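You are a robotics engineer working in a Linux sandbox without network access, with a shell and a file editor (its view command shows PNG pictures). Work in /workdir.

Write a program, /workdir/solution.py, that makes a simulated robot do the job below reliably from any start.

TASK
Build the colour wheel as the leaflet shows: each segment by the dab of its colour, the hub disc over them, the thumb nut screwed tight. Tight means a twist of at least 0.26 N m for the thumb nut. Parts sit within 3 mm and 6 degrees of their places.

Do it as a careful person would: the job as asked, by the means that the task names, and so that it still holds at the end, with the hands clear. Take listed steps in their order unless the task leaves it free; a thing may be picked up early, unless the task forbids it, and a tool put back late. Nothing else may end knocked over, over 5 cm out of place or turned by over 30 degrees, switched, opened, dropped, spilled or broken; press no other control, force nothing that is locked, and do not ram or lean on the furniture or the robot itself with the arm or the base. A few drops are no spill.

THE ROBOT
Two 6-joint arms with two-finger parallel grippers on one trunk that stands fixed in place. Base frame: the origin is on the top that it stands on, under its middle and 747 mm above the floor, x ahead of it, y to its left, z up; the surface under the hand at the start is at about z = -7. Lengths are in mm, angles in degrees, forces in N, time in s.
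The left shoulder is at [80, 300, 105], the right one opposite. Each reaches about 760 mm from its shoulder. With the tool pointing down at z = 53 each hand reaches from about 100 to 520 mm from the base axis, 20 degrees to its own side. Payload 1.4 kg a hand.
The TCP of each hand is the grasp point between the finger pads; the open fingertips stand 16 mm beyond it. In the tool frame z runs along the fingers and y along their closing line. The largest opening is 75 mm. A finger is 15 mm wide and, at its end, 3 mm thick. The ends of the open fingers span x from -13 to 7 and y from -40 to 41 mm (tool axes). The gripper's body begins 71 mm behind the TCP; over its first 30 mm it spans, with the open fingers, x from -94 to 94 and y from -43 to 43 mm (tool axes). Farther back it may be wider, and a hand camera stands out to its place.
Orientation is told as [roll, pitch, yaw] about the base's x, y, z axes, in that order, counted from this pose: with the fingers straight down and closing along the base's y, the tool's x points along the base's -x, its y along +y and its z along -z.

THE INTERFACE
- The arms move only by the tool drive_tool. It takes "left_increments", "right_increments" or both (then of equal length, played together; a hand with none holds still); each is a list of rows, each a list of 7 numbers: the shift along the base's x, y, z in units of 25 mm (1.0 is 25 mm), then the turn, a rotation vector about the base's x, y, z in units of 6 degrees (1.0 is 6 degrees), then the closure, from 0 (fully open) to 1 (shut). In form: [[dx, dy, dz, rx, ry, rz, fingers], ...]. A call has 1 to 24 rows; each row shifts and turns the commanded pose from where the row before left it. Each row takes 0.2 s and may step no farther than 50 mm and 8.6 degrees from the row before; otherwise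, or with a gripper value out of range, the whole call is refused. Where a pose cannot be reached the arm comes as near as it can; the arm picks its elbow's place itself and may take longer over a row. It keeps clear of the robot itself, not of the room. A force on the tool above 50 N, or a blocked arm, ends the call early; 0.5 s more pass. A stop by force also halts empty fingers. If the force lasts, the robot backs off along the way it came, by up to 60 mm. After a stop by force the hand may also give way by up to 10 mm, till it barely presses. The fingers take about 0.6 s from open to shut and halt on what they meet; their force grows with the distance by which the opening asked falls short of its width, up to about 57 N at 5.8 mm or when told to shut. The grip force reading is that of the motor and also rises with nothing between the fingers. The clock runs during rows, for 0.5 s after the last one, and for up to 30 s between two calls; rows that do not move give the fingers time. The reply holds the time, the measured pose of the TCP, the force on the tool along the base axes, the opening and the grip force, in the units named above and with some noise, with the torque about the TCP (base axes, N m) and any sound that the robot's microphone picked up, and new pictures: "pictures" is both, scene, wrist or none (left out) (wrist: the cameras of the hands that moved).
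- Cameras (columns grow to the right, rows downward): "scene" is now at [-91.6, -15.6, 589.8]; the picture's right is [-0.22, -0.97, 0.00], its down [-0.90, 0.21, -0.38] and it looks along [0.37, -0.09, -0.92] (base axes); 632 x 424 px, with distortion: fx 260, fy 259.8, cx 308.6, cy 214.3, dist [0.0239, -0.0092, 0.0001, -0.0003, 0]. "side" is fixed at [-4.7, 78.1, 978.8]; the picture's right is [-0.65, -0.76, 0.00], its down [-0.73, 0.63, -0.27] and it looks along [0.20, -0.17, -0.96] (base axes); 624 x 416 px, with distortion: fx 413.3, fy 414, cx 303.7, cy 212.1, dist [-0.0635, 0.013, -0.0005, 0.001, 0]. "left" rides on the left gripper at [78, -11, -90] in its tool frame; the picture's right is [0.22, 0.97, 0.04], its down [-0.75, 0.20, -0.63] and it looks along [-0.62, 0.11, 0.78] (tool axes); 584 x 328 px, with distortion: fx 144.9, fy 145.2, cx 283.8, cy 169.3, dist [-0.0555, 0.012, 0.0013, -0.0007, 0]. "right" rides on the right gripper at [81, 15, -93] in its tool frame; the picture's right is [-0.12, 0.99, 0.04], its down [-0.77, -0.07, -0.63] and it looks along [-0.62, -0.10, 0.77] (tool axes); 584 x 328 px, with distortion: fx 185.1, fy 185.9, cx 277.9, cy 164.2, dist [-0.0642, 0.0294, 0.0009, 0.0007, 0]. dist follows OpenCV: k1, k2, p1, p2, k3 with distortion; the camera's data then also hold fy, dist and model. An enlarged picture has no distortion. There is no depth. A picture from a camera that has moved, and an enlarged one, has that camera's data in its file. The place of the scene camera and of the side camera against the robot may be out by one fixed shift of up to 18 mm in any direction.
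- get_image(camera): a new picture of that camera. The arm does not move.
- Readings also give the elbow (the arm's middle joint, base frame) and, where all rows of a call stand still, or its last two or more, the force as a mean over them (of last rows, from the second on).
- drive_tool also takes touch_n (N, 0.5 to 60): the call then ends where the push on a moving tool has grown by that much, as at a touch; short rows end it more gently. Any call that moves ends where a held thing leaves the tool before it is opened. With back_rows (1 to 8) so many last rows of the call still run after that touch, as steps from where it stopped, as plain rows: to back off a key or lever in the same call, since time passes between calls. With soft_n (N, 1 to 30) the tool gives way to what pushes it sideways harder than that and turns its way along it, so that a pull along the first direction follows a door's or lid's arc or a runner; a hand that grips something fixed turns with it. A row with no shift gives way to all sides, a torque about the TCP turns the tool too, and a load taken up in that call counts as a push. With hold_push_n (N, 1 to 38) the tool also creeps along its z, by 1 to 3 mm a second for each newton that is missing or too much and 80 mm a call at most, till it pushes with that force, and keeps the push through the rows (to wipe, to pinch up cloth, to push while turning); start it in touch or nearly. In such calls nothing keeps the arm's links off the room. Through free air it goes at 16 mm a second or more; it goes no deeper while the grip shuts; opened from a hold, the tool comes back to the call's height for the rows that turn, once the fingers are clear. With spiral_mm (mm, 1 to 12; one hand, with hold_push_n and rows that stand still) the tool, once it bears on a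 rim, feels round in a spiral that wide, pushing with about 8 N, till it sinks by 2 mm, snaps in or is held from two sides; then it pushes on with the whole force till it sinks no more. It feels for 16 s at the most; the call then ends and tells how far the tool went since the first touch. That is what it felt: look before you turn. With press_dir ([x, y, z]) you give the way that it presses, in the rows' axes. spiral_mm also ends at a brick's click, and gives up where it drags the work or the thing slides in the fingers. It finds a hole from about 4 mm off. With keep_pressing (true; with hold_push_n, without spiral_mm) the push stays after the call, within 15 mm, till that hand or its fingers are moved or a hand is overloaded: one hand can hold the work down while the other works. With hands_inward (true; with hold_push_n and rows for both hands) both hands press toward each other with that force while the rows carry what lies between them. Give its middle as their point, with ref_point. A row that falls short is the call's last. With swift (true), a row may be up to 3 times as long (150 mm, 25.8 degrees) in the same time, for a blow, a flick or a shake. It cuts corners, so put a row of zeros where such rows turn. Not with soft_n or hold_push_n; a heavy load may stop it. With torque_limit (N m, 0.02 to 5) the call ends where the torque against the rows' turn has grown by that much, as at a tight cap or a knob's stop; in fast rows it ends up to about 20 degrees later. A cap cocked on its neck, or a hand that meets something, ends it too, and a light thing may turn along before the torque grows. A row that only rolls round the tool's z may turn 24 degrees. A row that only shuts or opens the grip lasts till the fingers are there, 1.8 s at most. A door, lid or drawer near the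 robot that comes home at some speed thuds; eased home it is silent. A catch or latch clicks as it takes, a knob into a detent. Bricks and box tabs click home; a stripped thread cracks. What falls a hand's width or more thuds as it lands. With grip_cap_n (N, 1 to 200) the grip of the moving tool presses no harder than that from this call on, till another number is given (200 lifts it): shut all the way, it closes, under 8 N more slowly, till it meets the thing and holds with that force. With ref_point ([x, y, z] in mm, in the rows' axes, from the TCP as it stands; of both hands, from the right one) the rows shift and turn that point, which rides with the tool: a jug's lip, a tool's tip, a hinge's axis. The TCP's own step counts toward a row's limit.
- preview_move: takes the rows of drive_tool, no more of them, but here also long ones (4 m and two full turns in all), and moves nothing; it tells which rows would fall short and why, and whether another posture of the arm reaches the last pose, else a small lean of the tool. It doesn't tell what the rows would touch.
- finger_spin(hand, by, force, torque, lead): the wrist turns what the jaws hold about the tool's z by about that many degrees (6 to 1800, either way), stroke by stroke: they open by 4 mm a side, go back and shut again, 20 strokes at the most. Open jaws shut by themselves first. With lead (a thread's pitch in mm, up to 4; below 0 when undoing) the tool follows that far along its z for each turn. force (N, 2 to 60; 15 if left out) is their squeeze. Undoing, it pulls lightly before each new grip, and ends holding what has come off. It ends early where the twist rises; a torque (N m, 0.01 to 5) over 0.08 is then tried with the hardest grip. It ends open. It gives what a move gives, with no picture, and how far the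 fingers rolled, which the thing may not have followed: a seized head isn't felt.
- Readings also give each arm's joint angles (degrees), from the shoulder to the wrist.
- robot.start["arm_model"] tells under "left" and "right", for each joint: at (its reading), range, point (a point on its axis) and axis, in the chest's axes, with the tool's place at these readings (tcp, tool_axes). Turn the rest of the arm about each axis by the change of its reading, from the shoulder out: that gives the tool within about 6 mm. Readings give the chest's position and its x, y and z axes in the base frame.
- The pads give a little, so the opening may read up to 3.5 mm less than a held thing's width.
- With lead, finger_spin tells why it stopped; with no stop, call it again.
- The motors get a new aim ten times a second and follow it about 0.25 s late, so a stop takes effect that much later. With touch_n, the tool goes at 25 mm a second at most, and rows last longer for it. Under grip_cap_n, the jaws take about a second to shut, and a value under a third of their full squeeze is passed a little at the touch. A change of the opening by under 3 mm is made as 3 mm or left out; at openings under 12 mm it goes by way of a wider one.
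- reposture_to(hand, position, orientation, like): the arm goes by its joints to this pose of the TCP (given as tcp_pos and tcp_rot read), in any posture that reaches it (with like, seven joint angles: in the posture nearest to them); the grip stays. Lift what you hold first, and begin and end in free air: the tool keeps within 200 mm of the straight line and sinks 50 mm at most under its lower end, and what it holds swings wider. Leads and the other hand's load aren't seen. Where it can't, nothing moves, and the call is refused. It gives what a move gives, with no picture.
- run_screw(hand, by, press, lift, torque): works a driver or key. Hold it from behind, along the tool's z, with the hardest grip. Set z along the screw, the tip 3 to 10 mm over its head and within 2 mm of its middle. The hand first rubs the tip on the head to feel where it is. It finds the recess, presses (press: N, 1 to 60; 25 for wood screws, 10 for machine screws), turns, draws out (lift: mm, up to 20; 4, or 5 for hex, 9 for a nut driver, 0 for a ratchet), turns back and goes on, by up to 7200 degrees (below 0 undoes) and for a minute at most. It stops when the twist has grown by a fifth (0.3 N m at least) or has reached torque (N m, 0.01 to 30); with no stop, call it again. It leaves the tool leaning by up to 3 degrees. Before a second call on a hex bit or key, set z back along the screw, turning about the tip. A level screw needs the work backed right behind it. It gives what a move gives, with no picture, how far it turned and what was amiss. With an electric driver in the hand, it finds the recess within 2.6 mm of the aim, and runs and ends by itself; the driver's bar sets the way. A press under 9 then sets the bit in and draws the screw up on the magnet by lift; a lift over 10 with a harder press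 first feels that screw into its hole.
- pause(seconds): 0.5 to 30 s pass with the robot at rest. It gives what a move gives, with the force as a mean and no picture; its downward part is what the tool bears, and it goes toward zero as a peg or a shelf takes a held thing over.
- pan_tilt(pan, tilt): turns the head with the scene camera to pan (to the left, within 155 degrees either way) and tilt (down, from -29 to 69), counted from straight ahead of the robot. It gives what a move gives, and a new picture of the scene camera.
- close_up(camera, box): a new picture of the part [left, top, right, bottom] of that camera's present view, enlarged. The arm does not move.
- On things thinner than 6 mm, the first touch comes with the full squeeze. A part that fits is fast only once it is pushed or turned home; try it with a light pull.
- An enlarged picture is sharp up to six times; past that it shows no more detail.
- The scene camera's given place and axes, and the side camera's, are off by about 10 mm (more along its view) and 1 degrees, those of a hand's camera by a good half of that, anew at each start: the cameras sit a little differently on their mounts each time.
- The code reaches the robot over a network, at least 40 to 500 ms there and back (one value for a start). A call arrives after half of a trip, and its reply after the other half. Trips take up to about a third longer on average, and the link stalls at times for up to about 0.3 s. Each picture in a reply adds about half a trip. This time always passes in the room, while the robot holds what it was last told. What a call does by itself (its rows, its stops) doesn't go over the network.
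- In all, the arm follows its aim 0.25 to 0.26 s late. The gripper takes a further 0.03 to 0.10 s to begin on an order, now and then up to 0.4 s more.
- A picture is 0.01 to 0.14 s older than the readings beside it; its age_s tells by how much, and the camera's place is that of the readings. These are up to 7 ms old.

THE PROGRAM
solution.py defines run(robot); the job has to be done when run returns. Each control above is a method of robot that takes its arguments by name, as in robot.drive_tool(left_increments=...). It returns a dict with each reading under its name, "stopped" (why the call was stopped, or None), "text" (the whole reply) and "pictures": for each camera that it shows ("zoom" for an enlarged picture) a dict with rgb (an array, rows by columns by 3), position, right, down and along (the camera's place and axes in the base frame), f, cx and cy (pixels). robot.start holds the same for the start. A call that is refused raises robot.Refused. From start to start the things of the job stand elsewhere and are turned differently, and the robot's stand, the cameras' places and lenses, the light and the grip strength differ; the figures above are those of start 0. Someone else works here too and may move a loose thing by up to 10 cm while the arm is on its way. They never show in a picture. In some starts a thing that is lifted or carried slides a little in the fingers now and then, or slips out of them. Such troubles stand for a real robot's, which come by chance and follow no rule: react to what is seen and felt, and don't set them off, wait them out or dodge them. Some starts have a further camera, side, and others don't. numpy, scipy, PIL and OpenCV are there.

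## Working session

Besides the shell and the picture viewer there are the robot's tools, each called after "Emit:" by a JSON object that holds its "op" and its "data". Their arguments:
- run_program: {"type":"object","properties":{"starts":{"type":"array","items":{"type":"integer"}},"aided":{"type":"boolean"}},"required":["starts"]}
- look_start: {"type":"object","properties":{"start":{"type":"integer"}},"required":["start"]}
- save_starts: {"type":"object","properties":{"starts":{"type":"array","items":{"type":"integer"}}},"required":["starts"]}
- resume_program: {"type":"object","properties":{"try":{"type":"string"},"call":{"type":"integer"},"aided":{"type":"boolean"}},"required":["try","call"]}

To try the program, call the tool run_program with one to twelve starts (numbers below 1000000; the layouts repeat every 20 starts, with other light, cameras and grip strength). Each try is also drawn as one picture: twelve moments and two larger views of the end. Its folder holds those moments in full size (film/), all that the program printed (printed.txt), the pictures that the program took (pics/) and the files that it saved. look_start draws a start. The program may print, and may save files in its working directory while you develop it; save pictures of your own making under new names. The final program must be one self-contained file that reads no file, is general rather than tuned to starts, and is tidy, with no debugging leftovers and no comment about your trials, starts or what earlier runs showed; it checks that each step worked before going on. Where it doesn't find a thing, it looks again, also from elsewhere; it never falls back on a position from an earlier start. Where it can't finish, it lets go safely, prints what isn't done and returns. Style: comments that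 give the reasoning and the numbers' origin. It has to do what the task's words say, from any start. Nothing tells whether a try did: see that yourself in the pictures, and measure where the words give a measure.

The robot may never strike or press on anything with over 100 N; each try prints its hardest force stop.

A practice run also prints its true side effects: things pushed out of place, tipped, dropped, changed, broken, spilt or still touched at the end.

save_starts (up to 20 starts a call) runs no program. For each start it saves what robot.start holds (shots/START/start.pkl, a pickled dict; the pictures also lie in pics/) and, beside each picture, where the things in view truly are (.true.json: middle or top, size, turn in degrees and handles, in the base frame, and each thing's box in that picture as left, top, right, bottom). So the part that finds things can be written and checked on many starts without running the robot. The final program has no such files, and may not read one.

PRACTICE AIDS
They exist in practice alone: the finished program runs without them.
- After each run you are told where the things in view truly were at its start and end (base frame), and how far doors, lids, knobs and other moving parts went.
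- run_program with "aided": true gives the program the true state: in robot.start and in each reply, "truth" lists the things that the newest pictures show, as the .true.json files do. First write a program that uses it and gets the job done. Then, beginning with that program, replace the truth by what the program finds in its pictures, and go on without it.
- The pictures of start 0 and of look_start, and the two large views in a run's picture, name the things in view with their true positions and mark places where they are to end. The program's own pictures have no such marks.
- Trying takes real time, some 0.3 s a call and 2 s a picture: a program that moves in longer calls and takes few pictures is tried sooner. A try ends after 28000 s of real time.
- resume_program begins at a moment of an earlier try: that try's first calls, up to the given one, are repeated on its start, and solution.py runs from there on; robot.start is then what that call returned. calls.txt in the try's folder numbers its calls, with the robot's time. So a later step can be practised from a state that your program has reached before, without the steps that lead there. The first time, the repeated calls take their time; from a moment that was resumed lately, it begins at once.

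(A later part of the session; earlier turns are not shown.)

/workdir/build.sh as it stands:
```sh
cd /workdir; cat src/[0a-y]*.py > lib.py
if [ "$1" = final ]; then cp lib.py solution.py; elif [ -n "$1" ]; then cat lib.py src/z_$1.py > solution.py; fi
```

```bash
cd /workdir && cat src/c_vision.py
```

```text
# ---------------------------------------------------------------- seeing

def tint_of(rgb):
    """Colour without brightness, as a complex number: its angle is the hue.

    The 30 grey levels added to the sum keep the grain of dark places from counting."""
    r, g, b = np.moveaxis(np.asarray(rgb, np.float32), -1, 0)
    return ((2 * r - g - b) / np.sqrt(6) + 1j * (g - b) / np.sqrt(2)) / (r + g + b + 30)


def camera_pose(picture):
    out = pose(picture["position"])
    axes = np.array([picture["right"], picture["down"], picture["along"]]).T
    out[:3, :3] = Rotation.from_matrix(axes).as_matrix()
    return out


def sample(image, uv):
    """Values of an image at pixel positions (an array of one or two dimensions of them)."""
    grid = np.ascontiguousarray(uv.reshape(len(uv), -1, 2), np.float32)
    values = cv2.remap(image, grid, None, cv2.INTER_LINEAR, borderMode=cv2.BORDER_REPLICATE)
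    return values.reshape(uv.shape[:-1] + image.shape[2:])


class View:
    """An enlarged picture (so without distortion) and where its camera is believed to be."""

    def __init__(self, picture, place, size):
        self.rgb = cv2.GaussianBlur(np.asarray(picture["rgb"], np.float32), (0, 0), 0.7)
        self.tint = tint_of(cv2.GaussianBlur(self.rgb, (0, 0), 0.8))
        self.f, self.centre = picture["f"], np.array([picture["cx"], picture["cy"]])
        self.place, self.size = place, size
        self.clear = np.zeros(self.tint.shape, np.float32)  # 0 where something is in the way
        self.clear[3:-3, 3:-3] = 1

    def in_axes_of(self, thing):
        """The same view for poses that are given in the axes of a thing."""
        other = copy.copy(self)
        other.place = inv(thing) @ self.place
        return other

    def pixels(self, points):
        q = apply(inv(self.place), points)
        return self.centre + self.f * q[..., :2] / np.maximum(q[..., 2:], 1.0)

    def px_per_mm(self, point):
        return self.f / max(apply(inv(self.place), point)[2], 1.0)

    def on_level(self, uv, z):
        """The point at height z that a pixel shows."""
        ray = self.place[:3, :3] @ np.r_[(uv - self.centre) / self.f, 1]
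        return self.place[:3, 3] + ray * (z - self.place[2, 3]) / ray[2]

    def hull(self, points, grow=0):
        """Mask of what a convex solid covers, widened by some pixels."""
        mask = np.zeros(self.clear.shape, np.uint8)
        corners = cv2.convexHull(np.clip(self.pixels(points), -1e4, 1e4).round().astype(np.int32))
        cv2.fillConvexPoly(mask, corners, 1)
        if grow >= 1:
            cv2.polylines(mask, [corners], True, 1, int(2 * grow))
        return mask > 0

    def hide(self, points, margin):
        self.clear[self.hull(points, 2 + margin * self.px_per_mm(points.mean(0)))] = 0

    def hide_part(self, shape, where, margin=1.0):
        for solid in shape.solids:
            self.hide(apply(where, solid * self.size), margin)

    def edge_lines(self, rows, where):
        """The visible ones of a shape's edge rows: points, pixels and outward normals."""
        points = apply(where, rows[:, :3] * self.size)
        uv = self.pixels(points)
        along = self.pixels(points + 0.05 * rows[:, 3:6] @ where[:3, :3].T) - uv
        out = self.pixels(points + 0.05 * rows[:, 6:] @ where[:3, :3].T) - uv
        normal = along[:, ::-1] * [1, -1] / (norm(along)[:, None] + 1e-9)
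        normal *= np.where((normal * out).sum(1) < 0, -1, 1)[:, None]
        seen = sample(self.clear, uv) > 0.99
        return rows[seen, :3] * self.size, uv[seen], normal[seen]

    def nearest_edges(self, uv, normal, reach, likeness=None):
        """Offset along each normal to the likeliest edge within reach, and its weight.

        With `likeness`, only an edge across which that falls counts."""
        steps = np.arange(-np.ceil(reach) - 1.5, np.ceil(reach) + 1.6, 0.5)
        grid = uv[:, None] + normal[:, None] * steps[:, None]
        profile = sample(self.rgb, grid)
        slope = norm(profile[:, :-2] - profile[:, 2:])
        before, at, after = slope[:, :-2], slope[:, 1:-1], slope[:, 2:]
        steps, grid = steps[2:-2], grid[:, 2:-2]
        # Grain alone gives slopes of up to 3 grey levels a pixel.
        peak = (at >= before) & (at > after) & (at > 3) & (sample(self.clear, grid) > 0.99)
        weight = peak * np.clip(at / 9, 0, 1)
        if likeness is not None:
            fall = sample(likeness, grid - 4 * normal[:, None]) - sample(likeness, grid + 3 * normal[:, None])
            weight *= np.clip(2 * fall - 0.3, 0, 1)
        pick = (np.arange(len(uv)), (weight * np.sqrt(at) * np.exp(-(steps / reach) ** 2)).argmax(1))
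        bend = np.minimum(before[pick] - 2 * at[pick] + after[pick], -1e-9)
        return steps[pick[1]] + np.clip(0.25 * (before[pick] - after[pick]) / bend, -0.25, 0.25), weight[pick]


def fit_pose(view, shape, start, likeness, reach, doubt, expected=None):
    """Fit a shape's edges to the picture, beginning within `reach` mm of them.

    The first rounds follow the outline in `likeness` (high where the shape's colour is),
    which shadows and side faces don't disturb; the last ones take every sharp edge.
    `doubt` holds the spreads of shift and turn (base axes) about the expected pose.
    Returns the pose and the share of its outline that the picture bears out."""
    where, middle = start, shape.middle * view.size
    expected = start if expected is None else expected
    scale = view.px_per_mm(apply(start, middle))
    rounds = [(max(reach * scale * k, 2.5), True) for k in (1, 1, 0.6, 0.4, 0.25, 0.15)]
    rounds += [(2.0, False), (1.5, False), (1.5, False)]
    prior = np.diag(1 / np.asarray(doubt, float) ** 2)
    support = 0.0
    for pixels, by_colour in rounds:
        outline, others = shape.edges(apply(inv(where), view.place[:3, 3]) / view.size)
        points, uv, normal = view.edge_lines(outline if by_colour else np.vstack([outline, others]), where)
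        if len(points) < 12:
            return where, 0.0
        offset, weight = view.nearest_edges(uv, normal, pixels, likeness if by_colour else None)
        found = uv + normal * offset[:, None]
        spread = pixels / 4
        for _ in range(4):
            world, pivot = apply(where, points), apply(where, middle)
            uv = view.pixels(world)
            miss = ((found - uv) * normal).sum(1)
            by_shift = np.stack([((view.pixels(world + 0.01 * e) - uv) * normal).sum(1) / 0.01
                                 for e in np.eye(3)], 1)
            slopes = np.c_[by_shift, np.radians(np.cross(world - pivot, by_shift))]
            w = weight / (1 + (miss / spread) ** 2) / (2 * spread) ** 2
            drift = np.r_[pivot - apply(expected, middle), turn_of(where @ inv(expected))]
            step = np.linalg.solve((slopes.T * w) @ slopes + prior, (slopes.T * w) @ miss - prior @ drift)
            where = pose(step[:3]) @ about(pivot, step[3:]) @ where
        if by_colour:
            support = float(np.mean((weight > 0) & (np.abs(miss) < max(1.2, 0.6 * scale))))
    return where, support


def search_pose(view, start, middle, points, merit, doubt, tries=3000):
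    """The pose near `start` whose projected points have most merit (cross-entropy search)."""
    rng = np.random.default_rng(0)
    pivot = apply(start, middle * view.size)
    arms = apply(start, points * view.size) - pivot
    doubt = np.asarray(doubt, float)
    steps = rng.normal(size=(tries, 6)) * doubt
    for shrink in (0.4, 0.25, 0.15, 0.08, 0.04, 0):
        turns = Rotation.from_rotvec(steps[:, 3:], degrees=True).as_matrix()
        world = pivot + steps[:, None, :3] + arms @ turns.transpose(0, 2, 1)
        best = steps[np.argsort(-merit(view.pixels(world)))[:25]]
        steps = np.vstack([best, np.repeat(best, 24, 0) + rng.normal(size=(600, 6)) * doubt * shrink])
    return pose(best[0, :3]) @ about(pivot, best[0, 3:]) @ start


# Hues of the six paints against a neutral ground, as angles of tint_of.
PAINT_HUE = dict(zip(COLOURS, (-3, 22, 48, 140, 213, 280)))
CREAM = 0.012 + 0.02j  # the frame's tint in average light


def painted(view):
    """How much more colourful each pixel is than the frame's cream, 0 to 1."""
    return np.clip((np.abs(view.tint - CREAM) - 0.03) / 0.12, 0, 1).astype(np.float32)


def search_frame(view, start, doubt, tries=12000):
    """Rough pose of the frame: each dab on its paint, with plain ring on both sides of it."""
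    blur = 2.5 * view.px_per_mm(start[:3, 3])
    paint = painted(view)
    hue = np.degrees(np.angle(view.tint - CREAM))
    maps = [paint * np.exp(-(wrap(hue - PAINT_HUE[c]) / 25) ** 2) for c in COLOURS]
    bright = np.clip(view.rgb.mean(2) / np.percentile(view.rgb, 90) * 4 - 1.6, 0, 1)
    *maps, plain = [cv2.GaussianBlur((m * view.clear).astype(np.float32), (0, 0), blur)
                    for m in maps + [(1 - paint) * bright]]
    spots = [(DAB_R, 0), (DAB_R, -16), (DAB_R, 16), (DAB_R - 18, 0)]
    points = np.array([apply(yawed(DAB_ANGLE[c] + a), (r, 0, DAB_Z)) for c in COLOURS for r, a in spots])

    def merit(uv):
        ring = sample(plain, uv).reshape(len(uv), 6, 4)[:, :, 1:].mean(2)
        return sum(np.sqrt(sample(m, uv[:, 4 * i])) * ring[:, i] for i, m in enumerate(maps))

    return search_pose(view, start, FRAME.middle, points, merit, doubt, tries)


class Palette:
    """The colours as one camera shows them, learnt from the dabs and the board."""

    def __init__(self):
        self.samples = {}

    def learn(self, view, frame):
        spots = {c: apply(yawed(a), [(DAB_R, y, DAB_Z) for y in (-6, 0, 6)]) for c, a in DAB_ANGLE.items()}
        spots["ring"] = arc(DAB_R, RING_Z, 12)[:, :3]
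        spots["board"] = np.vstack([line((x, -110), (x, 110), 0, 15)[:, :3] for x in (125, 150)])
        for name, points in spots.items():
            uv = view.pixels(apply(frame, points * view.size))
            self.samples.setdefault(name, []).extend(sample(view.rgb, uv)[sample(view.clear, uv) > 0.99])

    def rgb(self, name):
        return np.median(self.samples[name], 0)

    def likeness(self, view, name):
        """How much each pixel looks like a part: 0 for the board, about 1 for the part."""
        ring = tint_of(self.rgb("ring"))
        if name == "disc":  # dark grey, a little bluer than the ring
            dark = 3 - 4 * view.rgb.max(2) / self.rgb("ring").max()
            grey = 2.2 - np.abs(view.tint - (ring - 0.02 - 0.03j)) / 0.035
            return (np.clip(dark, 0, 1) * np.clip(grey, 0, 1)).astype(np.float32)
        paints = ("orange", "yellow") if name == "nut" else (name,)  # brass lies between these
        own = np.mean([tint_of(self.rgb(c)) for c in paints]) - ring
        if name == "nut":
            own *= max(1.0, 0.22 / abs(own))  # bright light washes out the paint, but not the brass
        tint = (view.tint - ring) / own
        board = np.clip(((tint_of(self.rgb("board")) - ring) / own).real, 0, 0.7)
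        # The warm paints are only some 22 degrees of hue apart. The cool ones are 65 apart,
        # and light off the wood turns the hue of their sides by 30.
        spread = 28 if name == "nut" else 14 if name in ("red", "orange", "yellow") else 42
        match = np.exp(-(np.angle(tint, deg=True) / spread) ** 4)
        return (np.clip((tint.real - board) / (1 - board), 0, 2.5) * match).astype(np.float32)


def find_part(view, shape, likeness, start, doubt, any_turn=False):
    """Pose of a part near `start`, and how well the picture bears it out (0 to 1).

    Unless it may be turned any way, a close fit to `start` is preferred to what a wider
    search finds, as long as the picture bears it out nearly as well."""
    rim = shape.foot[::2].copy()
    rim[:, 2] = shape.waist
    inside, outside = (rim[:, :3] + d * rim[:, 6:] for d in (-4, 5))
    # A hidden place speaks neither for the part nor much against it.
    soft = cv2.GaussianBlur(np.where(view.clear > 0, likeness, np.float32(0.3)), (0, 0),
                            2 * view.px_per_mm(apply(start, shape.middle)))

    def merit(uv):
        values = sample(soft, uv)
        return values[:, :len(rim)].mean(1) - values[:, len(rim):].mean(1)

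    def seen_values(where, points):
        uv = view.pixels(apply(where, points * view.size))
        return sample(likeness, uv)[sample(view.clear, uv) > 0.5]

    def search(near, spread):
        return search_pose(view, near, shape.middle, np.vstack([inside, outside]), merit, spread, 1500)

    rough = search(start, doubt)
    # Shade and glare change how strong the colour is, so scale it to what this picture shows.
    own, ground = (seen_values(rough, points) for points in (inside, outside))
    if min(len(own), len(ground)) < 0.4 * len(rim) or np.median(own) < np.median(ground) + 0.2:
        return rough, 0.0
    scaled = np.clip((likeness - np.median(ground)) / (np.median(own) - np.median(ground)), 0, 1)
    if not any_turn:
        near = fit_pose(view, shape, start, scaled, 1.5, np.divide(doubt, 6))
        far = fit_pose(view, shape, rough, scaled, 4, doubt, start)
        return far if far[1] > near[1] + 0.1 else near
    found, pivot = [], shape.middle * view.size
    for angle in shape.look_alike:
        guess = search(rough @ about(pivot, angle * UP), np.minimum(doubt, 5))
        found.append(fit_pose(view, shape, guess, scaled, 4, doubt, start @ about(pivot, yaw_of(inv(start) @ guess) * UP)))
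    return max(found, key=lambda f: f[1])


def spot_part(view, shape, likeness, area, z):
    """Where within the area (its corners) a patch of about the part's size stands out most."""
    radius = norm(shape.foot[:, :2] - shape.middle[:2]).min() * view.px_per_mm(area.mean(0))
    near, far = (cv2.GaussianBlur(likeness * view.clear, (0, 0), k * radius) for k in (0.5, 1.3))
    contrast = np.where(view.hull(area), near - 1.2 * far, -1)
    return view.on_level(np.array(np.unravel_index(contrast.argmax(), contrast.shape))[::-1], z)


def find_fingertip(view, tool, tip):
    """Pixel of a fingertip that stands dark against the frame, or None.

    A patch along the finger is split into dark and light; the tip is the middle of
    the last 1.5 mm of the dark wedge that comes in from the hand's side."""
    centre, behind = view.pixels(apply(tool, [tip, tip - 10 * UP]))
    ahead = (centre - behind) / norm(centre - behind)
    axes = np.array([ahead, [-ahead[1], ahead[0]]]) * view.px_per_mm(apply(tool, tip))
    grey = view.rgb.max(2)
    for half, step in ((24, 0.3), (5, 0.08)):
        grid = np.moveaxis(np.mgrid[-half:half:step, -half:half:step], 0, -1)
        patch = sample(grey, centre + grid @ axes)
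        rear = patch[:len(patch) // 8]
        low = np.percentile(rear, 8)
        level = low + (0.3 if half > 10 else 0.45) * (np.median(patch[len(patch) // 2:]) - low)
        dark = cv2.morphologyEx((patch < level).astype(np.uint8), cv2.MORPH_OPEN, np.ones((5, 5)))
        labels = cv2.connectedComponents(dark)[1]
        counts = np.bincount(labels[0], minlength=2)[1:]
        wedge = grid[labels == 1 + counts.argmax()]
        if not counts.any() or wedge[:, 0].max() > half - 1:
            return None
        end = wedge[wedge[:, 0] > wedge[:, 0].max() - 1.5]
        centre = centre + end.mean(0) @ axes
    return centre if 1.5 < np.ptp(end[:, 1]) < 6 else None
```

```bash
cd /workdir && sh build.sh dev && python -c "import ast;ast.parse(open('solution.py').read())" && nproc && df -h /workdir | tail -1
```

```text
2
/dev/vda        252G  2.1G   80G   3% /
```

Emit:
{"op": "run_program", "data": {"starts": [1,4,6,9,10,13,17,18,19,2], "aided": true}}

```text
start 1: the program ran to its end; ended at 529 s after 292 calls; force stops 0; side effects: none; picture: runs/010_start1/film.png
truly, at the start (base frame, mm): red segment middle [330.0, 199.0, 31.0], turned -140.0 degrees; orange segment middle [358.0, -269.0, 31.0], turned 95.0 degrees; yellow segment middle [257.0, -347.0, 31.0], turned -107.0 degrees; green segment middle [390.0, 95.0, 31.0], turned -130.0 degrees; blue segment middle [250.0, 126.0, 31.0], turned 150.0 degrees; purple segment middle [256.0, -246.0, 31.0], turned -20.0 degrees; hub disc middle [440.0, 173.0, 27.0], turned -154.0 degrees; thumb nut middle [404.0, -350.0, 26.0], turned 177.0 degrees; colour wheel work board middle [338.0, -80.0, 13.0], turned -94.0 degrees; colour wheel frame middle [309.0, -78.0, 41.0], turned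 -94.0 degrees; round wax brush middle [645.0, -452.0, 75.0], turned -39.0 degrees; colour wheel leaflet middle [619.0, -93.0, 126.0], turned -99.0 degrees
truly, at the end (base frame, mm): red segment middle [355.0, -82.0, 48.0], turned -95.0 degrees; orange segment middle [328.0, -120.0, 48.0], turned -155.0 degrees; yellow segment middle [281.0, -116.0, 48.0], turned 145.0 degrees; green segment middle [261.0, -73.0, 48.0], turned 85.0 degrees; blue segment middle [290.0, -35.0, 48.0], turned 25.0 degrees; purple segment middle [337.0, -40.0, 48.0], turned -35.0 degrees; hub disc middle [309.0, -77.0, 50.0], turned 121.0 degrees; thumb nut middle [309.0, -78.0, 64.0], turned 71.0 degrees; colour wheel frame middle [309.0, -78.0, 41.0], turned -95.0 degrees; colour wheel work board middle [338.0, -80.0, 13.0], turned -94.0 degrees; round wax brush middle [645.0, -452.0, 75.0], turned -39.0 degrees

start 4: the program ran to its end; ended at 560 s after 312 calls; force stops 0; side effects: none; picture: runs/010_start4/film.png
truly, at the start (base frame, mm): red segment middle [275.0, 115.0, 27.0], turned 98.0 degrees; orange segment middle [386.0, 102.0, 27.0], turned -58.0 degrees; yellow segment middle [354.0, -235.0, 27.0], turned -46.0 degrees; green segment middle [279.0, -249.0, 27.0], turned 64.0 degrees; blue segment middle [313.0, 240.0, 27.0], turned -136.0 degrees; purple segment middle [332.0, -326.0, 27.0], turned -119.0 degrees; hub disc middle [440.0, 208.0, 24.0], turned -129.0 degrees; thumb nut middle [447.0, -294.0, 22.0], turned -38.0 degrees; colour wheel frame middle [326.0, -57.0, 38.0], turned -90.0 degrees; colour wheel work board middle [356.0, -57.0, 9.0], turned -90.0 degrees; water cup middle [115.0, -483.0, 43.0], turned -133.0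 degrees; colour wheel leaflet middle [635.0, -22.0, 120.0], turned -85.0 degrees
truly, at the end (base frame, mm): red segment middle [373.0, -57.0, 45.0], turned -91.0 degrees; orange segment middle [349.0, -99.0, 45.0], turned -151.0 degrees; yellow segment middle [302.0, -97.0, 45.0], turned 149.0 degrees; green segment middle [278.0, -55.0, 45.0], turned 89.0 degrees; blue segment middle [302.0, -14.0, 45.0], turned 29.0 degrees; purple segment middle [351.0, -15.0, 45.0], turned -31.0 degrees; hub disc middle [326.0, -57.0, 47.0], turned -173.0 degrees; thumb nut middle [326.0, -56.0, 62.0], turned 83.0 degrees; water cup middle [115.0, -483.0, 43.0], turned -133.0 degrees; colour wheel frame middle [326.0, -56.0, 38.0], turned -91.0 degrees; colour wheel work board middle [356.0, -57.0, 9.0], turned -90.0 degrees
the green is no longer where it was

start 6: the program ran to its end; ended at 343 s after 276 calls; force stops 0; side effects: none; picture: runs/010_start6/film.png
truly, at the start (base frame, mm): red segment middle [371.0, 103.0, 26.0], turned -180.0 degrees; orange segment middle [201.0, -189.0, 26.0], turned 180.0 degrees; yellow segment middle [299.0, -223.0, 26.0], turned 91.0 degrees; green segment middle [300.0, 221.0, 26.0], turned -95.0 degrees; blue segment middle [235.0, 122.0, 26.0], turned 23.0 degrees; purple segment middle [203.0, -282.0, 26.0], turned -115.0 degrees; hub disc middle [402.0, 196.0, 23.0], turned 146.0 degrees; thumb nut middle [331.0, -301.0, 22.0], turned -133.0 degrees; colour wheel leaflet middle [568.0, -159.0, 120.0], turned -99.0 degrees; round wax brush middle [645.0, 161.0, 72.0], turned -18.0 degrees; colour wheel work board middle [293.0, -42.0, 9.0], turned -97.0 degrees; colour wheel frame middle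 [265.0, -38.0, 36.0], turned -97.0 degrees
truly, at the end (base frame, mm): red segment middle [309.0, -43.0, 43.0], turned -97.0 degrees; orange segment middle [282.0, -79.0, 43.0], turned -157.0 degrees; yellow segment middle [239.0, -74.0, 43.0], turned 143.0 degrees; green segment middle [221.0, -33.0, 43.0], turned 83.0 degrees; blue segment middle [248.0, 3.0, 43.0], turned 23.0 degrees; purple segment middle [203.0, -282.0, 26.0], turned -115.0 degrees; hub disc middle [402.0, 196.0, 23.0], turned 146.0 degrees; thumb nut middle [331.0, -301.0, 22.0], turned -133.0 degrees; colour wheel frame middle [265.0, -38.0, 36.0], turned -97.0 degrees; colour wheel work board middle [293.0, -42.0, 9.0], turned -97.0 degrees; colour wheel leaflet middle [568.0, -159.0, 120.0], turned -99.0 degrees
the purple is not between the fingers
the purple is not between the fingers
the purple is not between the fingers
the purple is not between the fingers
the purple is not between the fingers
 Job(robot).build()
    ~~~~~~~~~~~~~~~~^^
  File "solution.py", line 1071, in build
    self.fit_part(name)
    ~~~~~~~~~~~~~^^^^^^
  File "solution.py", line 1134, in g
    try: r = f(s, *a, **k)
             ~^^^^^^^^^^^^
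  File "solution.py", line 1061, in fit_part
    raise Trouble(f"the {name} doesn't come to sit in its place")
<run_path>.Trouble: the purple doesn't come to sit in its place

start 9: the program ran to its end; ended at 452 s after 290 calls; force stops 0; side effects: none; picture: runs/010_start9/film.png
truly, at the start (base frame, mm): red segment middle [245.0, -95.0, 33.0], turned -124.0 degrees; orange segment middle [393.0, 214.0, 33.0], turned -13.0 degrees; yellow segment middle [294.0, -236.0, 33.0], turned 73.0 degrees; green segment middle [305.0, 340.0, 33.0], turned 112.0 degrees; blue segment middle [385.0, -121.0, 33.0], turned 50.0 degrees; purple segment middle [254.0, 214.0, 33.0], turned -139.0 degrees; hub disc middle [438.0, 303.0, 29.0], turned 60.0 degrees; thumb nut middle [411.0, -184.0, 28.0], turned 166.0 degrees; colour wheel frame middle [313.0, 52.0, 43.0], turned -93.0 degrees; colour wheel work board middle [342.0, 50.0, 15.0], turned -93.0 degrees; colour wheel leaflet middle [624.0, 79.0, 123.0], turned -99.0 degrees; teal t-shirt middle [558.0, -633.0, 35.0], its own corners (two of the hem, then the upper outer ends) [[479.0, -633.0, 4.0], [551.0, -629.0, 4.0], [602.0, -734.0, 4.0], [508.0, -553.0, 4.0]], the middle of its top edge [641.0, -660.0, 8.0], 20% lying open; wash basket middle [555.0, -642.0, 41.0], turned -93.0 degrees
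truly, at the end (base frame, mm): red segment middle [359.0, 49.0, 50.0], turned -94.0 degrees; orange segment middle [332.0, 11.0, 50.0], turned -154.0 degrees; yellow segment middle [286.0, 13.0, 50.0], turned 145.0 degrees; green segment middle [266.0, 56.0, 50.0], turned 86.0 degrees; blue segment middle [293.0, 94.0, 50.0], turned 26.0 degrees; purple segment middle [339.0, 91.0, 50.0], turned -34.0 degrees; hub disc middle [312.0, 53.0, 52.0], turned 10.0 degrees; thumb nut middle [313.0, 52.0, 66.0], turned 109.0 degrees; colour wheel frame middle [313.0, 52.0, 43.0], turned -94.0 degrees; colour wheel work board middle [342.0, 51.0, 15.0], turned -93.0 degrees; folded teal t-shirt middle [127.0, -679.0, 29.0], turned -92.0 degrees; folded teal t-shirt middle [137.0, -675.0, 8.0], turned -94.0 degrees; teal t-shirt middle [558.0, -633.0, 35.0], its own corners (two of the hem, then the upper outer ends) [[479.0, -633.0, 4.0], [551.0, -629.0, 4.0], [602.0, -734.0, 4.0], [508.0, -553.0, 4.0]], the middle of its top edge [641.0, -660.0, 8.0], 20% lying open
the green is no longer where it was

start 10: the program ran to its end; ended at 456 s after 251 calls; force stops 0; side effects: none; picture: runs/010_start10/film.png
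truly, at the start (base frame, mm): red segment middle [266.0, 239.0, 31.0], turned -141.0 degrees; orange segment middle [340.0, 143.0, 31.0], turned -102.0 degrees; yellow segment middle [339.0, -194.0, 31.0], turned -137.0 degrees; green segment middle [203.0, -200.0, 31.0], turned -103.0 degrees; blue segment middle [244.0, -287.0, 31.0], turned 70.0 degrees; purple segment middle [218.0, 166.0, 31.0], turned 176.0 degrees; hub disc middle [382.0, 232.0, 28.0], turned -49.0 degrees; thumb nut middle [354.0, -291.0, 26.0], turned 127.0 degrees; white paint pot middle [597.0, -315.0, 62.0], turned 67.0 degrees; colour wheel work board middle [294.0, -18.0, 13.0], turned -92.0 degrees; colour wheel frame middle [265.0, -17.0, 41.0], turned -92.0 degrees; colour wheel leaflet middle [582.0, 27.0, 120.0], turned -88.0 degrees; teal t-shirt middle [526.0, -696.0, 33.0], its own corners (two of the hem, then the upper outer ends) [[447.0, -698.0, 3.0], [520.0, -692.0, 3.0], [572.0, -796.0, 2.0], [474.0, -618.0, 2.0]], the middle of its top edge [609.0, -722.0, 6.0], 20% lying open; wash basket middle [523.0, -706.0, 38.0], turned -92.0 degrees
truly, at the end (base frame, mm): red segment middle [311.0, -19.0, 48.0], turned -92.0 degrees; orange segment middle [287.0, -58.0, 48.0], turned -152.0 degrees; yellow segment middle [241.0, -56.0, 48.0], turned 149.0 degrees; green segment middle [219.0, -16.0, 48.0], turned 88.0 degrees; blue segment middle [244.0, 24.0, 48.0], turned 28.0 degrees; purple segment middle [289.0, 21.0, 48.0], turned -32.0 degrees; hub disc middle [287.0, -20.0, 60.0], turned -96.0 degrees; thumb nut middle [354.0, -291.0, 26.0], turned 127.0 degrees; colour wheel frame middle [265.0, -17.0, 41.0], turned -92.0 degrees; white paint pot middle [597.0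, -315.0, 62.0], turned 67.0 degrees; colour wheel work board middle [294.0, -18.0, 13.0], turned -92.0 degrees
the purple is no longer where it was
the purple is no longer where it was
the purple is no longer where it was
the disc is not to be made out in the hand
the disc is no longer where it was
the disc is no longer where it was
the disc is no longer where it was
the disc is no longer where it was
   Job(robot).build()
    ~~~~~~~~~~~~~~~~^^
  File "solution.py", line 1071, in build
    self.fit_part(name)
    ~~~~~~~~~~~~~^^^^^^
  File "solution.py", line 1134, in g
    try: r = f(s, *a, **k)
             ~^^^^^^^^^^^^
  File "solution.py", line 1061, in fit_part
    raise Trouble(f"the {name} doesn't come to sit in its place")
<run_path>.Trouble: the disc doesn't come to sit in its place

start 13: the program ran to its end; ended at 570 s after 296 calls; force stops 0; side effects: none; picture: runs/010_start13/film.png
truly, at the start (base frame, mm): red segment middle [368.0, -100.0, 28.0], turned -140.0 degrees; orange segment middle [404.0, 208.0, 28.0], turned 27.0 degrees; yellow segment middle [244.0, -135.0, 28.0], turned 99.0 degrees; green segment middle [322.0, 313.0, 28.0], turned 55.0 degrees; blue segment middle [273.0, 211.0, 28.0], turned 33.0 degrees; purple segment middle [284.0, -214.0, 28.0], turned 97.0 degrees; hub disc middle [432.0, 302.0, 24.0], turned 111.0 degrees; thumb nut middle [390.0, -208.0, 23.0], turned -142.0 degrees; water cup middle [580.0, -362.0, 44.0], turned -84.0 degrees; colour wheel leaflet middle [623.0, 139.0, 116.0], turned -102.0 degrees; colour wheel frame middle [308.0, 56.0, 38.0], turned -93.0 degrees; colour wheel work board middle [337.0, 54.0, 10.0], turned -93.0 degrees; teal t-shirt middle [551.0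, -630.0, 30.0], its own corners (two of the hem, then the upper outer ends) [[472.0, -630.0, 0.0], [544.0, -626.0, 0.0], [595.0, -731.0, -1.0], [501.0, -550.0, -1.0]], the middle of its top edge [634.0, -657.0, 3.0], 20% lying open; wash basket middle [548.0, -639.0, 34.0], turned -93.0 degrees
truly, at the end (base frame, mm): red segment middle [354.0, 52.0, 45.0], turned -94.0 degrees; orange segment middle [328.0, 15.0, 45.0], turned -154.0 degrees; yellow segment middle [282.0, 18.0, 45.0], turned 146.0 degrees; green segment middle [263.0, 60.0, 45.0], turned 85.0 degrees; blue segment middle [289.0, 97.0, 45.0], turned 26.0 degrees; purple segment middle [334.0, 94.0, 45.0], turned -35.0 degrees; hub disc middle [308.0, 55.0, 47.0], turned 67.0 degrees; thumb nut middle [308.0, 56.0, 60.0], turned 134.0 degrees; colour wheel frame middle [308.0, 56.0, 38.0], turned -94.0 degrees; colour wheel work board middle [337.0, 54.0, 10.0], turned -93.0 degrees; water cup middle [580.0, -362.0, 44.0], turned -84.0 degrees; folded teal t-shirt middle [120.0, -674.0, 24.0], turned -92.0 degrees; folded teal t-shirt middle [130.0, -671.0, 3.0], turned -95.0 degrees

start 17: the program ran to its end; ended at 584 s after 376 calls; force stops 0; side effects: none; picture: runs/010_start17/film.png
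truly, at the start (base frame, mm): red segment middle [366.0, -276.0, 29.0], turned 78.0 degrees; orange segment middle [328.0, 129.0, 29.0], turned -82.0 degrees; yellow segment middle [247.0, 218.0, 29.0], turned -125.0 degrees; green segment middle [247.0, -249.0, 29.0], turned -141.0 degrees; blue segment middle [218.0, 106.0, 29.0], turned 56.0 degrees; purple segment middle [309.0, -357.0, 29.0], turned -57.0 degrees; hub disc middle [388.0, 193.0, 25.0], turned 21.0 degrees; thumb nut middle [430.0, -302.0, 24.0], turned 19.0 degrees; colour wheel work board middle [323.0, -71.0, 11.0], turned -86.0 degrees; colour wheel frame middle [293.0, -73.0, 39.0], turned -86.0 degrees; teal paint pot middle [279.0, -562.0, 59.0], turned -81.0 degrees; colour wheel leaflet middle [594.0, 24.0, 118.0], turned -87.0 degrees
truly, at the end (base frame, mm): red segment middle [340.0, -70.0, 46.0], turned -87.0 degrees; orange segment middle [318.0, -112.0, 46.0], turned -147.0 degrees; yellow segment middle [271.0, -115.0, 46.0], turned 153.0 degrees; green segment middle [247.0, -75.0, 46.0], turned 93.0 degrees; blue segment middle [267.0, -33.0, 46.0], turned 33.0 degrees; purple segment middle [315.0, -31.0, 46.0], turned -28.0 degrees; hub disc middle [293.0, -73.0, 48.0], turned -106.0 degrees; thumb nut middle [293.0, -73.0, 62.0], turned -73.0 degrees; teal paint pot middle [279.0, -562.0, 59.0], turned -81.0 degrees; colour wheel frame middle [293.0, -73.0, 39.0], turned -87.0 degrees; colour wheel work board middle [323.0, -71.0, 11.0], turned -86.0 degrees

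start 18: the program ran to its end; ended at 583 s after 296 calls; force stops 0; side effects: none; picture: runs/010_start18/film.png
truly, at the start (base frame, mm): red segment middle [285.0, -189.0, 31.0], turned -137.0 degrees; orange segment middle [257.0, 253.0, 31.0], turned -63.0 degrees; yellow segment middle [373.0, -97.0, 31.0], turned -170.0 degrees; green segment middle [230.0, -105.0, 31.0], turned -141.0 degrees; blue segment middle [372.0, 225.0, 31.0], turned 3.0 degrees; purple segment middle [304.0, 358.0, 31.0], turned 125.0 degrees; hub disc middle [417.0, 334.0, 28.0], turned 154.0 degrees; thumb nut middle [420.0, -159.0, 27.0], turned -79.0 degrees; colour wheel work board middle [330.0, 81.0, 14.0], turned -91.0 degrees; colour wheel frame middle [301.0, 82.0, 42.0], turned -91.0 degrees; round wax brush middle [230.0, 508.0, 76.0], turned -163.0 degrees; teal paint pot middle [498.0, 602.0, 63.0], turned 19.0 degrees; teal t-shirt middle [570.0, -594.0, 34.0], its own corners (two of the hem, then the upper outer ends) [[491.0, -597.0, 3.0], [563.0, -590.0, 3.0], [617.0, -694.0, 3.0], [517.0, -516.0, 3.0]], the middle of its top edge [654.0, -619.0, 7.0], 20% lying open; colour wheel leaflet middle [615.0, 11.0, 120.0], turned -91.0 degrees; wash basket middle [567.0, -604.0, 39.0], turned -91.0 degrees; folded teal t-shirt middle [151.0, -651.0, 7.0], turned -92.0 degrees
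truly, at the end (base frame, mm): red segment middle [348.0, 80.0, 49.0], turned -92.0 degrees; orange segment middle [323.0, 41.0, 49.0], turned -152.0 degrees; yellow segment middle [276.0, 43.0, 49.0], turned 148.0 degrees; green segment middle [256.0, 84.0, 49.0], turned 88.0 degrees; blue segment middle [280.0, 122.0, 49.0], turned 28.0 degrees; purple segment middle [326.0, 121.0, 49.0], turned -32.0 degrees; hub disc middle [301.0, 82.0, 50.0], turned 111.0 degrees; thumb nut middle [301.0, 82.0, 64.0], turned -124.0 degrees; round wax brush middle [230.0, 508.0, 76.0], turned -163.0 degrees; colour wheel frame middle [301.0, 82.0, 42.0], turned -92.0 degrees; colour wheel work board middle [330.0, 81.0, 14.0], turned -91.0 degrees; folded teal t-shirt middle [141.0, -655.0, 28.0], turned -90.0 degrees; folded teal t-shirt middle [151.0, -651.0, 7.0], turned -92.0 degrees; teal paint pot middle [498.0, 602.0, 63.0], turned 19.0 degrees

start 19: the program ran to its end; ended at 562 s after 310 calls; force stops 0; side effects: none; picture: runs/010_start19/film.png
truly, at the start (base frame, mm): red segment middle [257.0, -233.0, 27.0], turned 105.0 degrees; orange segment middle [342.0, 222.0, 27.0], turned -6.0 degrees; yellow segment middle [270.0, 141.0, 27.0], turned -57.0 degrees; green segment middle [323.0, -316.0, 27.0], turned -106.0 degrees; blue segment middle [406.0, -227.0, 27.0], turned -16.0 degrees; purple segment middle [405.0, 104.0, 27.0], turned -142.0 degrees; hub disc middle [444.0, 204.0, 23.0], turned 2.0 degrees; thumb nut middle [407.0, -316.0, 22.0], turned 42.0 degrees; teal paint pot middle [265.0, -489.0, 59.0], turned -93.0 degrees; colour wheel frame middle [329.0, -44.0, 37.0], turned -91.0 degrees; colour wheel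 work board middle [358.0, -45.0, 9.0], turned -91.0 degrees; white paint pot middle [648.0, 430.0, 59.0], turned 15.0 degrees; colour wheel leaflet middle [660.0, 66.0, 119.0], turned -94.0 degrees
truly, at the end (base frame, mm): red segment middle [375.0, -46.0, 44.0], turned -93.0 degrees; orange segment middle [350.0, -84.0, 44.0], turned -153.0 degrees; yellow segment middle [304.0, -82.0, 44.0], turned 147.0 degrees; green segment middle [284.0, -42.0, 44.0], turned 87.0 degrees; blue segment middle [308.0, -3.0, 44.0], turned 27.0 degrees; purple segment middle [353.0, -6.0, 44.0], turned -33.0 degrees; hub disc middle [330.0, -44.0, 46.0], turned -94.0 degrees; thumb nut middle [329.0, -44.0, 59.0], turned 126.0 degrees; teal paint pot middle [265.0, -489.0, 59.0], turned -93.0 degrees; colour wheel frame middle [329.0, -44.0, 37.0], turned -93.0 degrees; colour wheel work board middle [358.0, -45.0, 9.0], turned -91.0 degrees; white paint pot middle [648.0, 430.0, 59.0], turned 15.0 degrees

start 2: the program ran to its end; ended at 505 s after 309 calls; force stops 0; side effects: none; picture: runs/010_start2/film.png
truly, at the start (base frame, mm): red segment middle [319.0, 314.0, 34.0], turned 178.0 degrees; orange segment middle [256.0, 233.0, 34.0], turned -37.0 degrees; yellow segment middle [259.0, -115.0, 34.0], turned -142.0 degrees; green segment middle [302.0, -226.0, 34.0], turned 75.0 degrees; blue segment middle [338.0, -145.0, 34.0], turned -170.0 degrees; purple segment middle [372.0, 194.0, 34.0], turned 104.0 degrees; hub disc middle [428.0, 287.0, 30.0], turned -122.0 degrees; thumb nut middle [394.0, -205.0, 29.0], turned -86.0 degrees; white paint pot middle [483.0, 487.0, 65.0], turned 178.0 degrees; colour wheel work board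 middle [337.0, 39.0, 16.0], turned -92.0 degrees; colour wheel frame middle [309.0, 40.0, 44.0], turned -92.0 degrees; colour wheel leaflet middle [622.0, 107.0, 128.0], turned -94.0 degrees; teal t-shirt middle [564.0, -641.0, 36.0], its own corners (two of the hem, then the upper outer ends) [[485.0, -642.0, 6.0], [557.0, -637.0, 6.0], [609.0, -741.0, 5.0], [512.0, -562.0, 5.0]], the middle of its top edge [647.0, -667.0, 9.0], 20% lying open; wash basket middle [561.0, -650.0, 41.0], turned -92.0 degrees
truly, at the end (base frame, mm): red segment middle [355.0, 38.0, 51.0], turned -93.0 degrees; orange segment middle [330.0, 0.0, 51.0], turned -153.0 degrees; yellow segment middle [284.0, 3.0, 51.0], turned 147.0 degrees; green segment middle [263.0, 44.0, 51.0], turned 87.0 degrees; blue segment middle [289.0, 81.0, 51.0], turned 27.0 degrees; purple segment middle [335.0, 79.0, 51.0], turned -33.0 degrees; hub disc middle [309.0, 41.0, 52.0], turned -112.0 degrees; thumb nut middle [309.0, 41.0, 66.0], turned -171.0 degrees; white paint pot middle [483.0, 487.0, 65.0], turned 178.0 degrees; colour wheel frame middle [309.0, 41.0, 44.0], turned -93.0 degrees; colour wheel work board middle [337.0, 39.0, 16.0], turned -92.0 degrees; folded teal t-shirt middle [134.0, -693.0, 31.0], turned -91.0 degrees; folded teal t-shirt middle [144.0, -689.0, 9.0], turned -94.0 degrees
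the nut is no longer where it was
```

```bash
cd /workdir && for s in 1 2 4 6 9 10 13 17 18 19; do echo "== $s"; grep -E "TROUBLE|NOTE" runs/010_start$s/trace.txt | cut -c1-200 | head -14; grep -E "SEAT" runs/010_start$s/trace.txt | awk '{printf "%s %s %s | ", $3,$4,$5}'; echo; grep DOWN runs/010_start$s/trace.txt | awk '{printf "%s ", $3}'; echo; grep TWIST runs/010_start$s/trace.txt | awk '{printf "%s:%s ", $3,$4}' | cut -c1-700; echo; done
```

```text
== 1
[283] NOTE drive_tool ['stopped in row 9 (right hand): the torque grew by the amount asked; the commanded pose is now the measured one']
red 0.97 0.92 | orange 0.54 0.96 | yellow 0.64 0.99 | green 0.59 1.0 | blue 1.3 0.84 | purple 0.63 0.96 | disc 0.66 0.87 | nut 1.02 1.0 | 
2.7 2.7 2.7 -0.1 -0.1 -0.1 6.7 -0.8 -0.8 0.5 0.5 0.5 0.6 0.6 0.6 0.3 0.3 0.3 -4.6 -4.6 -4.6 -6.0 -6.0 -6.0 
2432:0.17 2436:0.3 2439:0.37 2443:0.44 2446:0.52 

== 2
[197] TROUBLE in pick the nut is no longer where it was
[301] NOTE drive_tool ['stopped in row 11 (right hand): the torque grew by the amount asked; the commanded pose is now the measured one']
red 0.81 0.74 | orange 0.87 0.97 | yellow 1.68 0.88 | green 0.59 1.0 | blue 0.6 0.89 | purple 0.76 0.93 | disc 0.71 0.98 | nut 13.88 0.0 | nut 0.76 0.94 | 
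-0.9 -0.9 -0.9 0.0 0.0 0.0 0.3 0.3 0.3 0.8 0.8 0.8 1.4 1.4 1.4 -0.0 -0.0 -0.0 -9.4 -9.4 -9.4 -6.4 -6.4 -6.4 
2388:0.16 2391:0.33 2395:0.46 2398:0.5 

== 4
[119] TROUBLE in pick the green is no longer where it was
[304] NOTE drive_tool ['stopped in row 6 (right hand): the torque grew by the amount asked; the commanded pose is now the measured one']
red 0.92 0.92 | orange 0.92 0.97 | yellow 1.29 0.8 | green 14.32 0.0 | green 0.56 1.0 | blue 1.01 0.95 | purple 0.88 0.99 | disc 0.73 0.98 | nut 1.03 0.94 | 
2.5 2.5 2.5 0.0 0.0 0.0 7.8 7.7 7.2 -0.1 -0.1 -0.1 0.2 0.2 0.2 0.2 0.2 0.2 0.1 0.1 0.1 -7.0 -7.0 -7.0 -7.5 -7.5 -7.5 
2198:0.22 2201:0.3 2205:0.44 2208:0.46 

== 6
[206] NOTE drive_tool ["right hand out of reach, approached as far as the arm can: row 5 (row 5: the arm would meet the robot's body; short by 10.0 mm and 0.0 degrees)"]
[208] NOTE drive_tool ["right hand out of reach, approached as far as the arm can: row 1 (row 1: the arm would meet the robot's body; short by 11.0 mm and 0.0 degrees)"]
[209] NOTE drive_tool ["right hand out of reach, approached as far as the arm can: row 1 (row 1: the arm would meet the robot's body; short by 11.0 mm and 0.0 degrees)"]
[210] NOTE drive_tool ["right hand out of reach, approached as far as the arm can: row 1 (row 1: the arm would meet the robot's body; short by 11.0 mm and 0.0 degrees)"]
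[211] NOTE drive_tool ["right hand out of reach, approached as far as the arm can: row 1 (row 1: the arm would meet the robot's body; short by 12.0 mm and 0.0 degrees)"]
[212] TROUBLE in pick the purple is not between the fingers
[221] NOTE drive_tool ["right hand out of reach, approached as far as the arm can: row 6 (row 6: the arm would meet the robot's body; short by 10.0 mm and 0.0 degrees)"]
[223] NOTE drive_tool ["right hand out of reach, approached as far as the arm can: row 1 (row 1: the arm would meet the robot's body; short by 13.0 mm and 0.0 degrees)"]
[224] NOTE drive_tool ["right hand out of reach, approached as far as the arm can: row 1 (row 1: the arm would meet the robot's body; short by 14.0 mm and 0.0 degrees)"]
[225] NOTE drive_tool ["right hand out of reach, approached as far as the arm can: row 1 (row 1: the arm would meet the robot's body; short by 13.0 mm and 0.0 degrees)"]
[226] NOTE drive_tool ["right hand out of reach, approached as far as the arm can: row 1 (row 1: the arm would meet the robot's body; short by 14.0 mm and 0.0 degrees)"]
[227] TROUBLE in pick the purple is not between the fingers
[236] NOTE drive_tool ["right hand out of reach, approached as far as the arm can: row 5 (row 5: the arm would meet the robot's body; short by 10.0 mm and 0.0 degrees)"]
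[238] NOTE drive_tool ["right hand out of reach, approached as far as the arm can: row 1 (row 1: the arm would meet the robot's body; short by 12.0 mm and 0.0 degrees)"]
red 2.13 0.85 | red 0.9 0.92 | orange 0.89 0.97 | yellow 0.84 0.91 | green 1.58 0.97 | blue 2.01 1.0 | blue 1.04 0.93 | purple 15.1 0.0 | purple 14.79 0.0 | purple 14.92 0.0 | purple 14.92 0.0 | purple 15.1 0.0 | 
0.3 0.3 0.3 0.5 0.5 0.5 1.4 1.4 1.4 0.3 0.3 0.3 0.4 0.4 0.4 0.1 0.1 0.1 0.5 0.5 0.5 

== 9
[102] TROUBLE in pick the green is no longer where it was
[282] NOTE drive_tool ['stopped in row 9 (right hand): the torque grew by the amount asked; the commanded pose is now the measured one']
red 1.79 0.91 | orange 0.67 1.0 | yellow 1.09 0.99 | green 15.63 0.0 | green 0.8 1.0 | blue 1.04 0.95 | purple 0.49 0.96 | disc 0.43 0.9 | nut 0.49 0.93 | 
3.0 3.0 3.0 1.6 1.6 1.6 0.7 0.7 0.7 0.0 0.0 0.0 2.1 2.1 2.1 0.1 0.1 0.1 -7.6 -7.6 -7.6 -6.6 -6.6 -6.6 
2006:0.13 2009:0.33 2013:0.44 2016:0.51 

== 10
[153] TROUBLE in pick the purple is no longer where it was
[163] TROUBLE in pick the purple is no longer where it was
[173] TROUBLE in pick the purple is no longer where it was
[213] TROUBLE in onto_stud the disc is not to be made out in the hand
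[213] TROUBLE in place_disc the disc is not to be made out in the hand
[221] TROUBLE in pick the disc is no longer where it was
[231] TROUBLE in pick the disc is no longer where it was
[239] TROUBLE in pick the disc is no longer where it was
[247] TROUBLE in pick the disc is no longer where it was
[251] TROUBLE in fit_part the disc doesn't come to sit in its place
red 0.71 0.92 | orange 0.65 0.99 | yellow 0.6 1.0 | green 0.51 1.0 | blue 1.28 0.92 | purple 18.67 0.0 | purple 18.2 0.0 | purple 16.97 0.0 | purple 0.54 0.92 | disc 18.81 0.0 | disc 0.31 0.0 | disc 0.32 0.0 | disc 0.26 0.0 | disc 0.4 0.0 | 
0.6 0.6 0.6 1.2 1.2 1.2 0.3 0.3 0.3 6.8 7.2 0.1 0.3 0.3 0.3 -1.1 -1.1 -1.1 

== 13
[287] NOTE drive_tool ['stopped in row 20 (right hand): the torque grew by the amount asked; the commanded pose is now the measured one']
red 0.89 0.92 | orange 0.89 0.91 | yellow 1.39 0.89 | green 0.91 0.91 | blue 0.24 0.93 | purple 0.34 0.89 | disc 0.33 0.85 | nut 0.53 0.91 | 
2.6 2.6 2.6 5.8 6.3 6.3 0.5 0.5 0.5 -0.7 -0.7 -0.7 1.4 1.4 1.4 0.4 0.4 0.4 3.0 0.7 0.7 -8.1 -8.1 -8.1 -6.0 -6.0 -6.0 
2030:0.12 2034:0.37 2037:0.42 2041:0.54 2044:0.62 

== 17
[278] NOTE drive_tool ['stopped in row 14 (right hand): the torque grew by the amount asked; the commanded pose is now the measured one']
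[298] NOTE drive_tool ['stopped in row 3 (right hand): the torque grew by the amount asked; the commanded pose is now the measured one']
[320] NOTE drive_tool ['stopped in row 3 (right hand): the torque grew by the amount asked; the commanded pose is now the measured one']
[342] NOTE drive_tool ['stopped in row 5 (right hand): the torque grew by the amount asked; the commanded pose is now the measured one']
[364] NOTE drive_tool ['stopped in row 3 (right hand): the torque grew by the amount asked; the commanded pose is now the measured one']
red 1.54 0.85 | orange 0.73 0.95 | yellow 1.17 1.0 | green 0.76 0.93 | blue 1.01 0.95 | purple 0.81 0.88 | disc 0.73 0.97 | nut 0.86 1.0 | 
0.5 0.5 0.5 -0.3 -0.3 -0.3 4.0 1.3 1.3 0.4 0.4 0.4 1.4 1.4 1.4 1.1 1.1 1.1 -8.0 -8.0 -8.0 -7.3 -7.3 -7.3 
2044:0.12 2048:0.24 2051:0.21 2055:0.38 2058:0.29 2062:0.36 2065:0.41 2069:0.42 2072:0.42 2076:0.36 2079:0.21 2083:0.18 2086:0.12 2090:0.24 2093:0.34 2097:0.42 2110:0.23 2114:0.29 2117:0.27 2121:0.22 2124:0.21 2128:0.31 2131:0.37 2135:0.4 2138:0.37 2142:0.32 2145:0.16 2149:0.14 2152:0.13 2156:0.23 2159:0.34 2163:0.36 2178:0.14 2181:0.34 2185:0.31 2188:0.18 2192:0.24 2195:0.32 2199:0.35 2202:0.4 2206:0.35 2209:0.3 2213:0.2 2216:0.08 2220:0.11 2223:0.19 2227:0.45 2230:0.33 2248:0.2 2252:0.39 2255:0.28 2259:0.19 2262:0.21 2266:0.36 2269:0.41 2273:0.4 2276:0.38 2280:0.28 2283:0.3 2287:0.07 2290:0.13 2294:0.17 2297:0.28 2301:0.35 2319:0.12 2322:0.33 2326:0.32 2329:0.27 2333:0.19 2336:0.3 2340:0.4

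== 18
[286] NOTE drive_tool ['stopped in row 9 (right hand): the torque grew by the amount asked; the commanded pose is now the measured one']
red 1.04 0.92 | orange 0.86 0.96 | yellow 1.16 0.97 | green 0.9 0.97 | blue 0.52 0.93 | purple 0.34 0.96 | disc 0.8 0.98 | nut 0.55 0.93 | 
7.8 7.3 3.0 0.4 0.4 0.4 0.5 0.5 0.5 0.4 0.4 0.4 0.1 0.1 0.1 0.3 0.3 0.3 -5.4 -5.4 -5.4 -7.1 -7.1 -7.1 
1977:0.11 1981:0.27 1984:0.32 1988:0.39 1991:0.49 1995:0.54 

== 19
[296] NOTE drive_tool ['stopped in row 5 (right hand): the torque grew by the amount asked; the commanded pose is now the measured one']
[302] NOTE drive_tool ['stopped in row 3 (right hand): the torque grew by the amount asked; the commanded pose is now the measured one']
red 0.99 0.74 | orange 0.76 0.93 | yellow 1.28 0.84 | green 0.91 0.88 | blue 0.41 0.92 | purple 0.72 0.93 | disc 0.85 0.95 | nut 1.12 0.94 | 
0.6 0.6 0.6 6.4 6.8 6.6 0.9 0.9 0.9 3.0 3.0 3.0 0.2 0.2 0.2 2.4 2.4 2.4 0.9 0.9 0.9 -8.6 -8.6 -8.6 -5.1 -5.1 -5.1 
2591:0.27 2596:0.16 2599:0.33 2603:0.44 2606:0.54 
```

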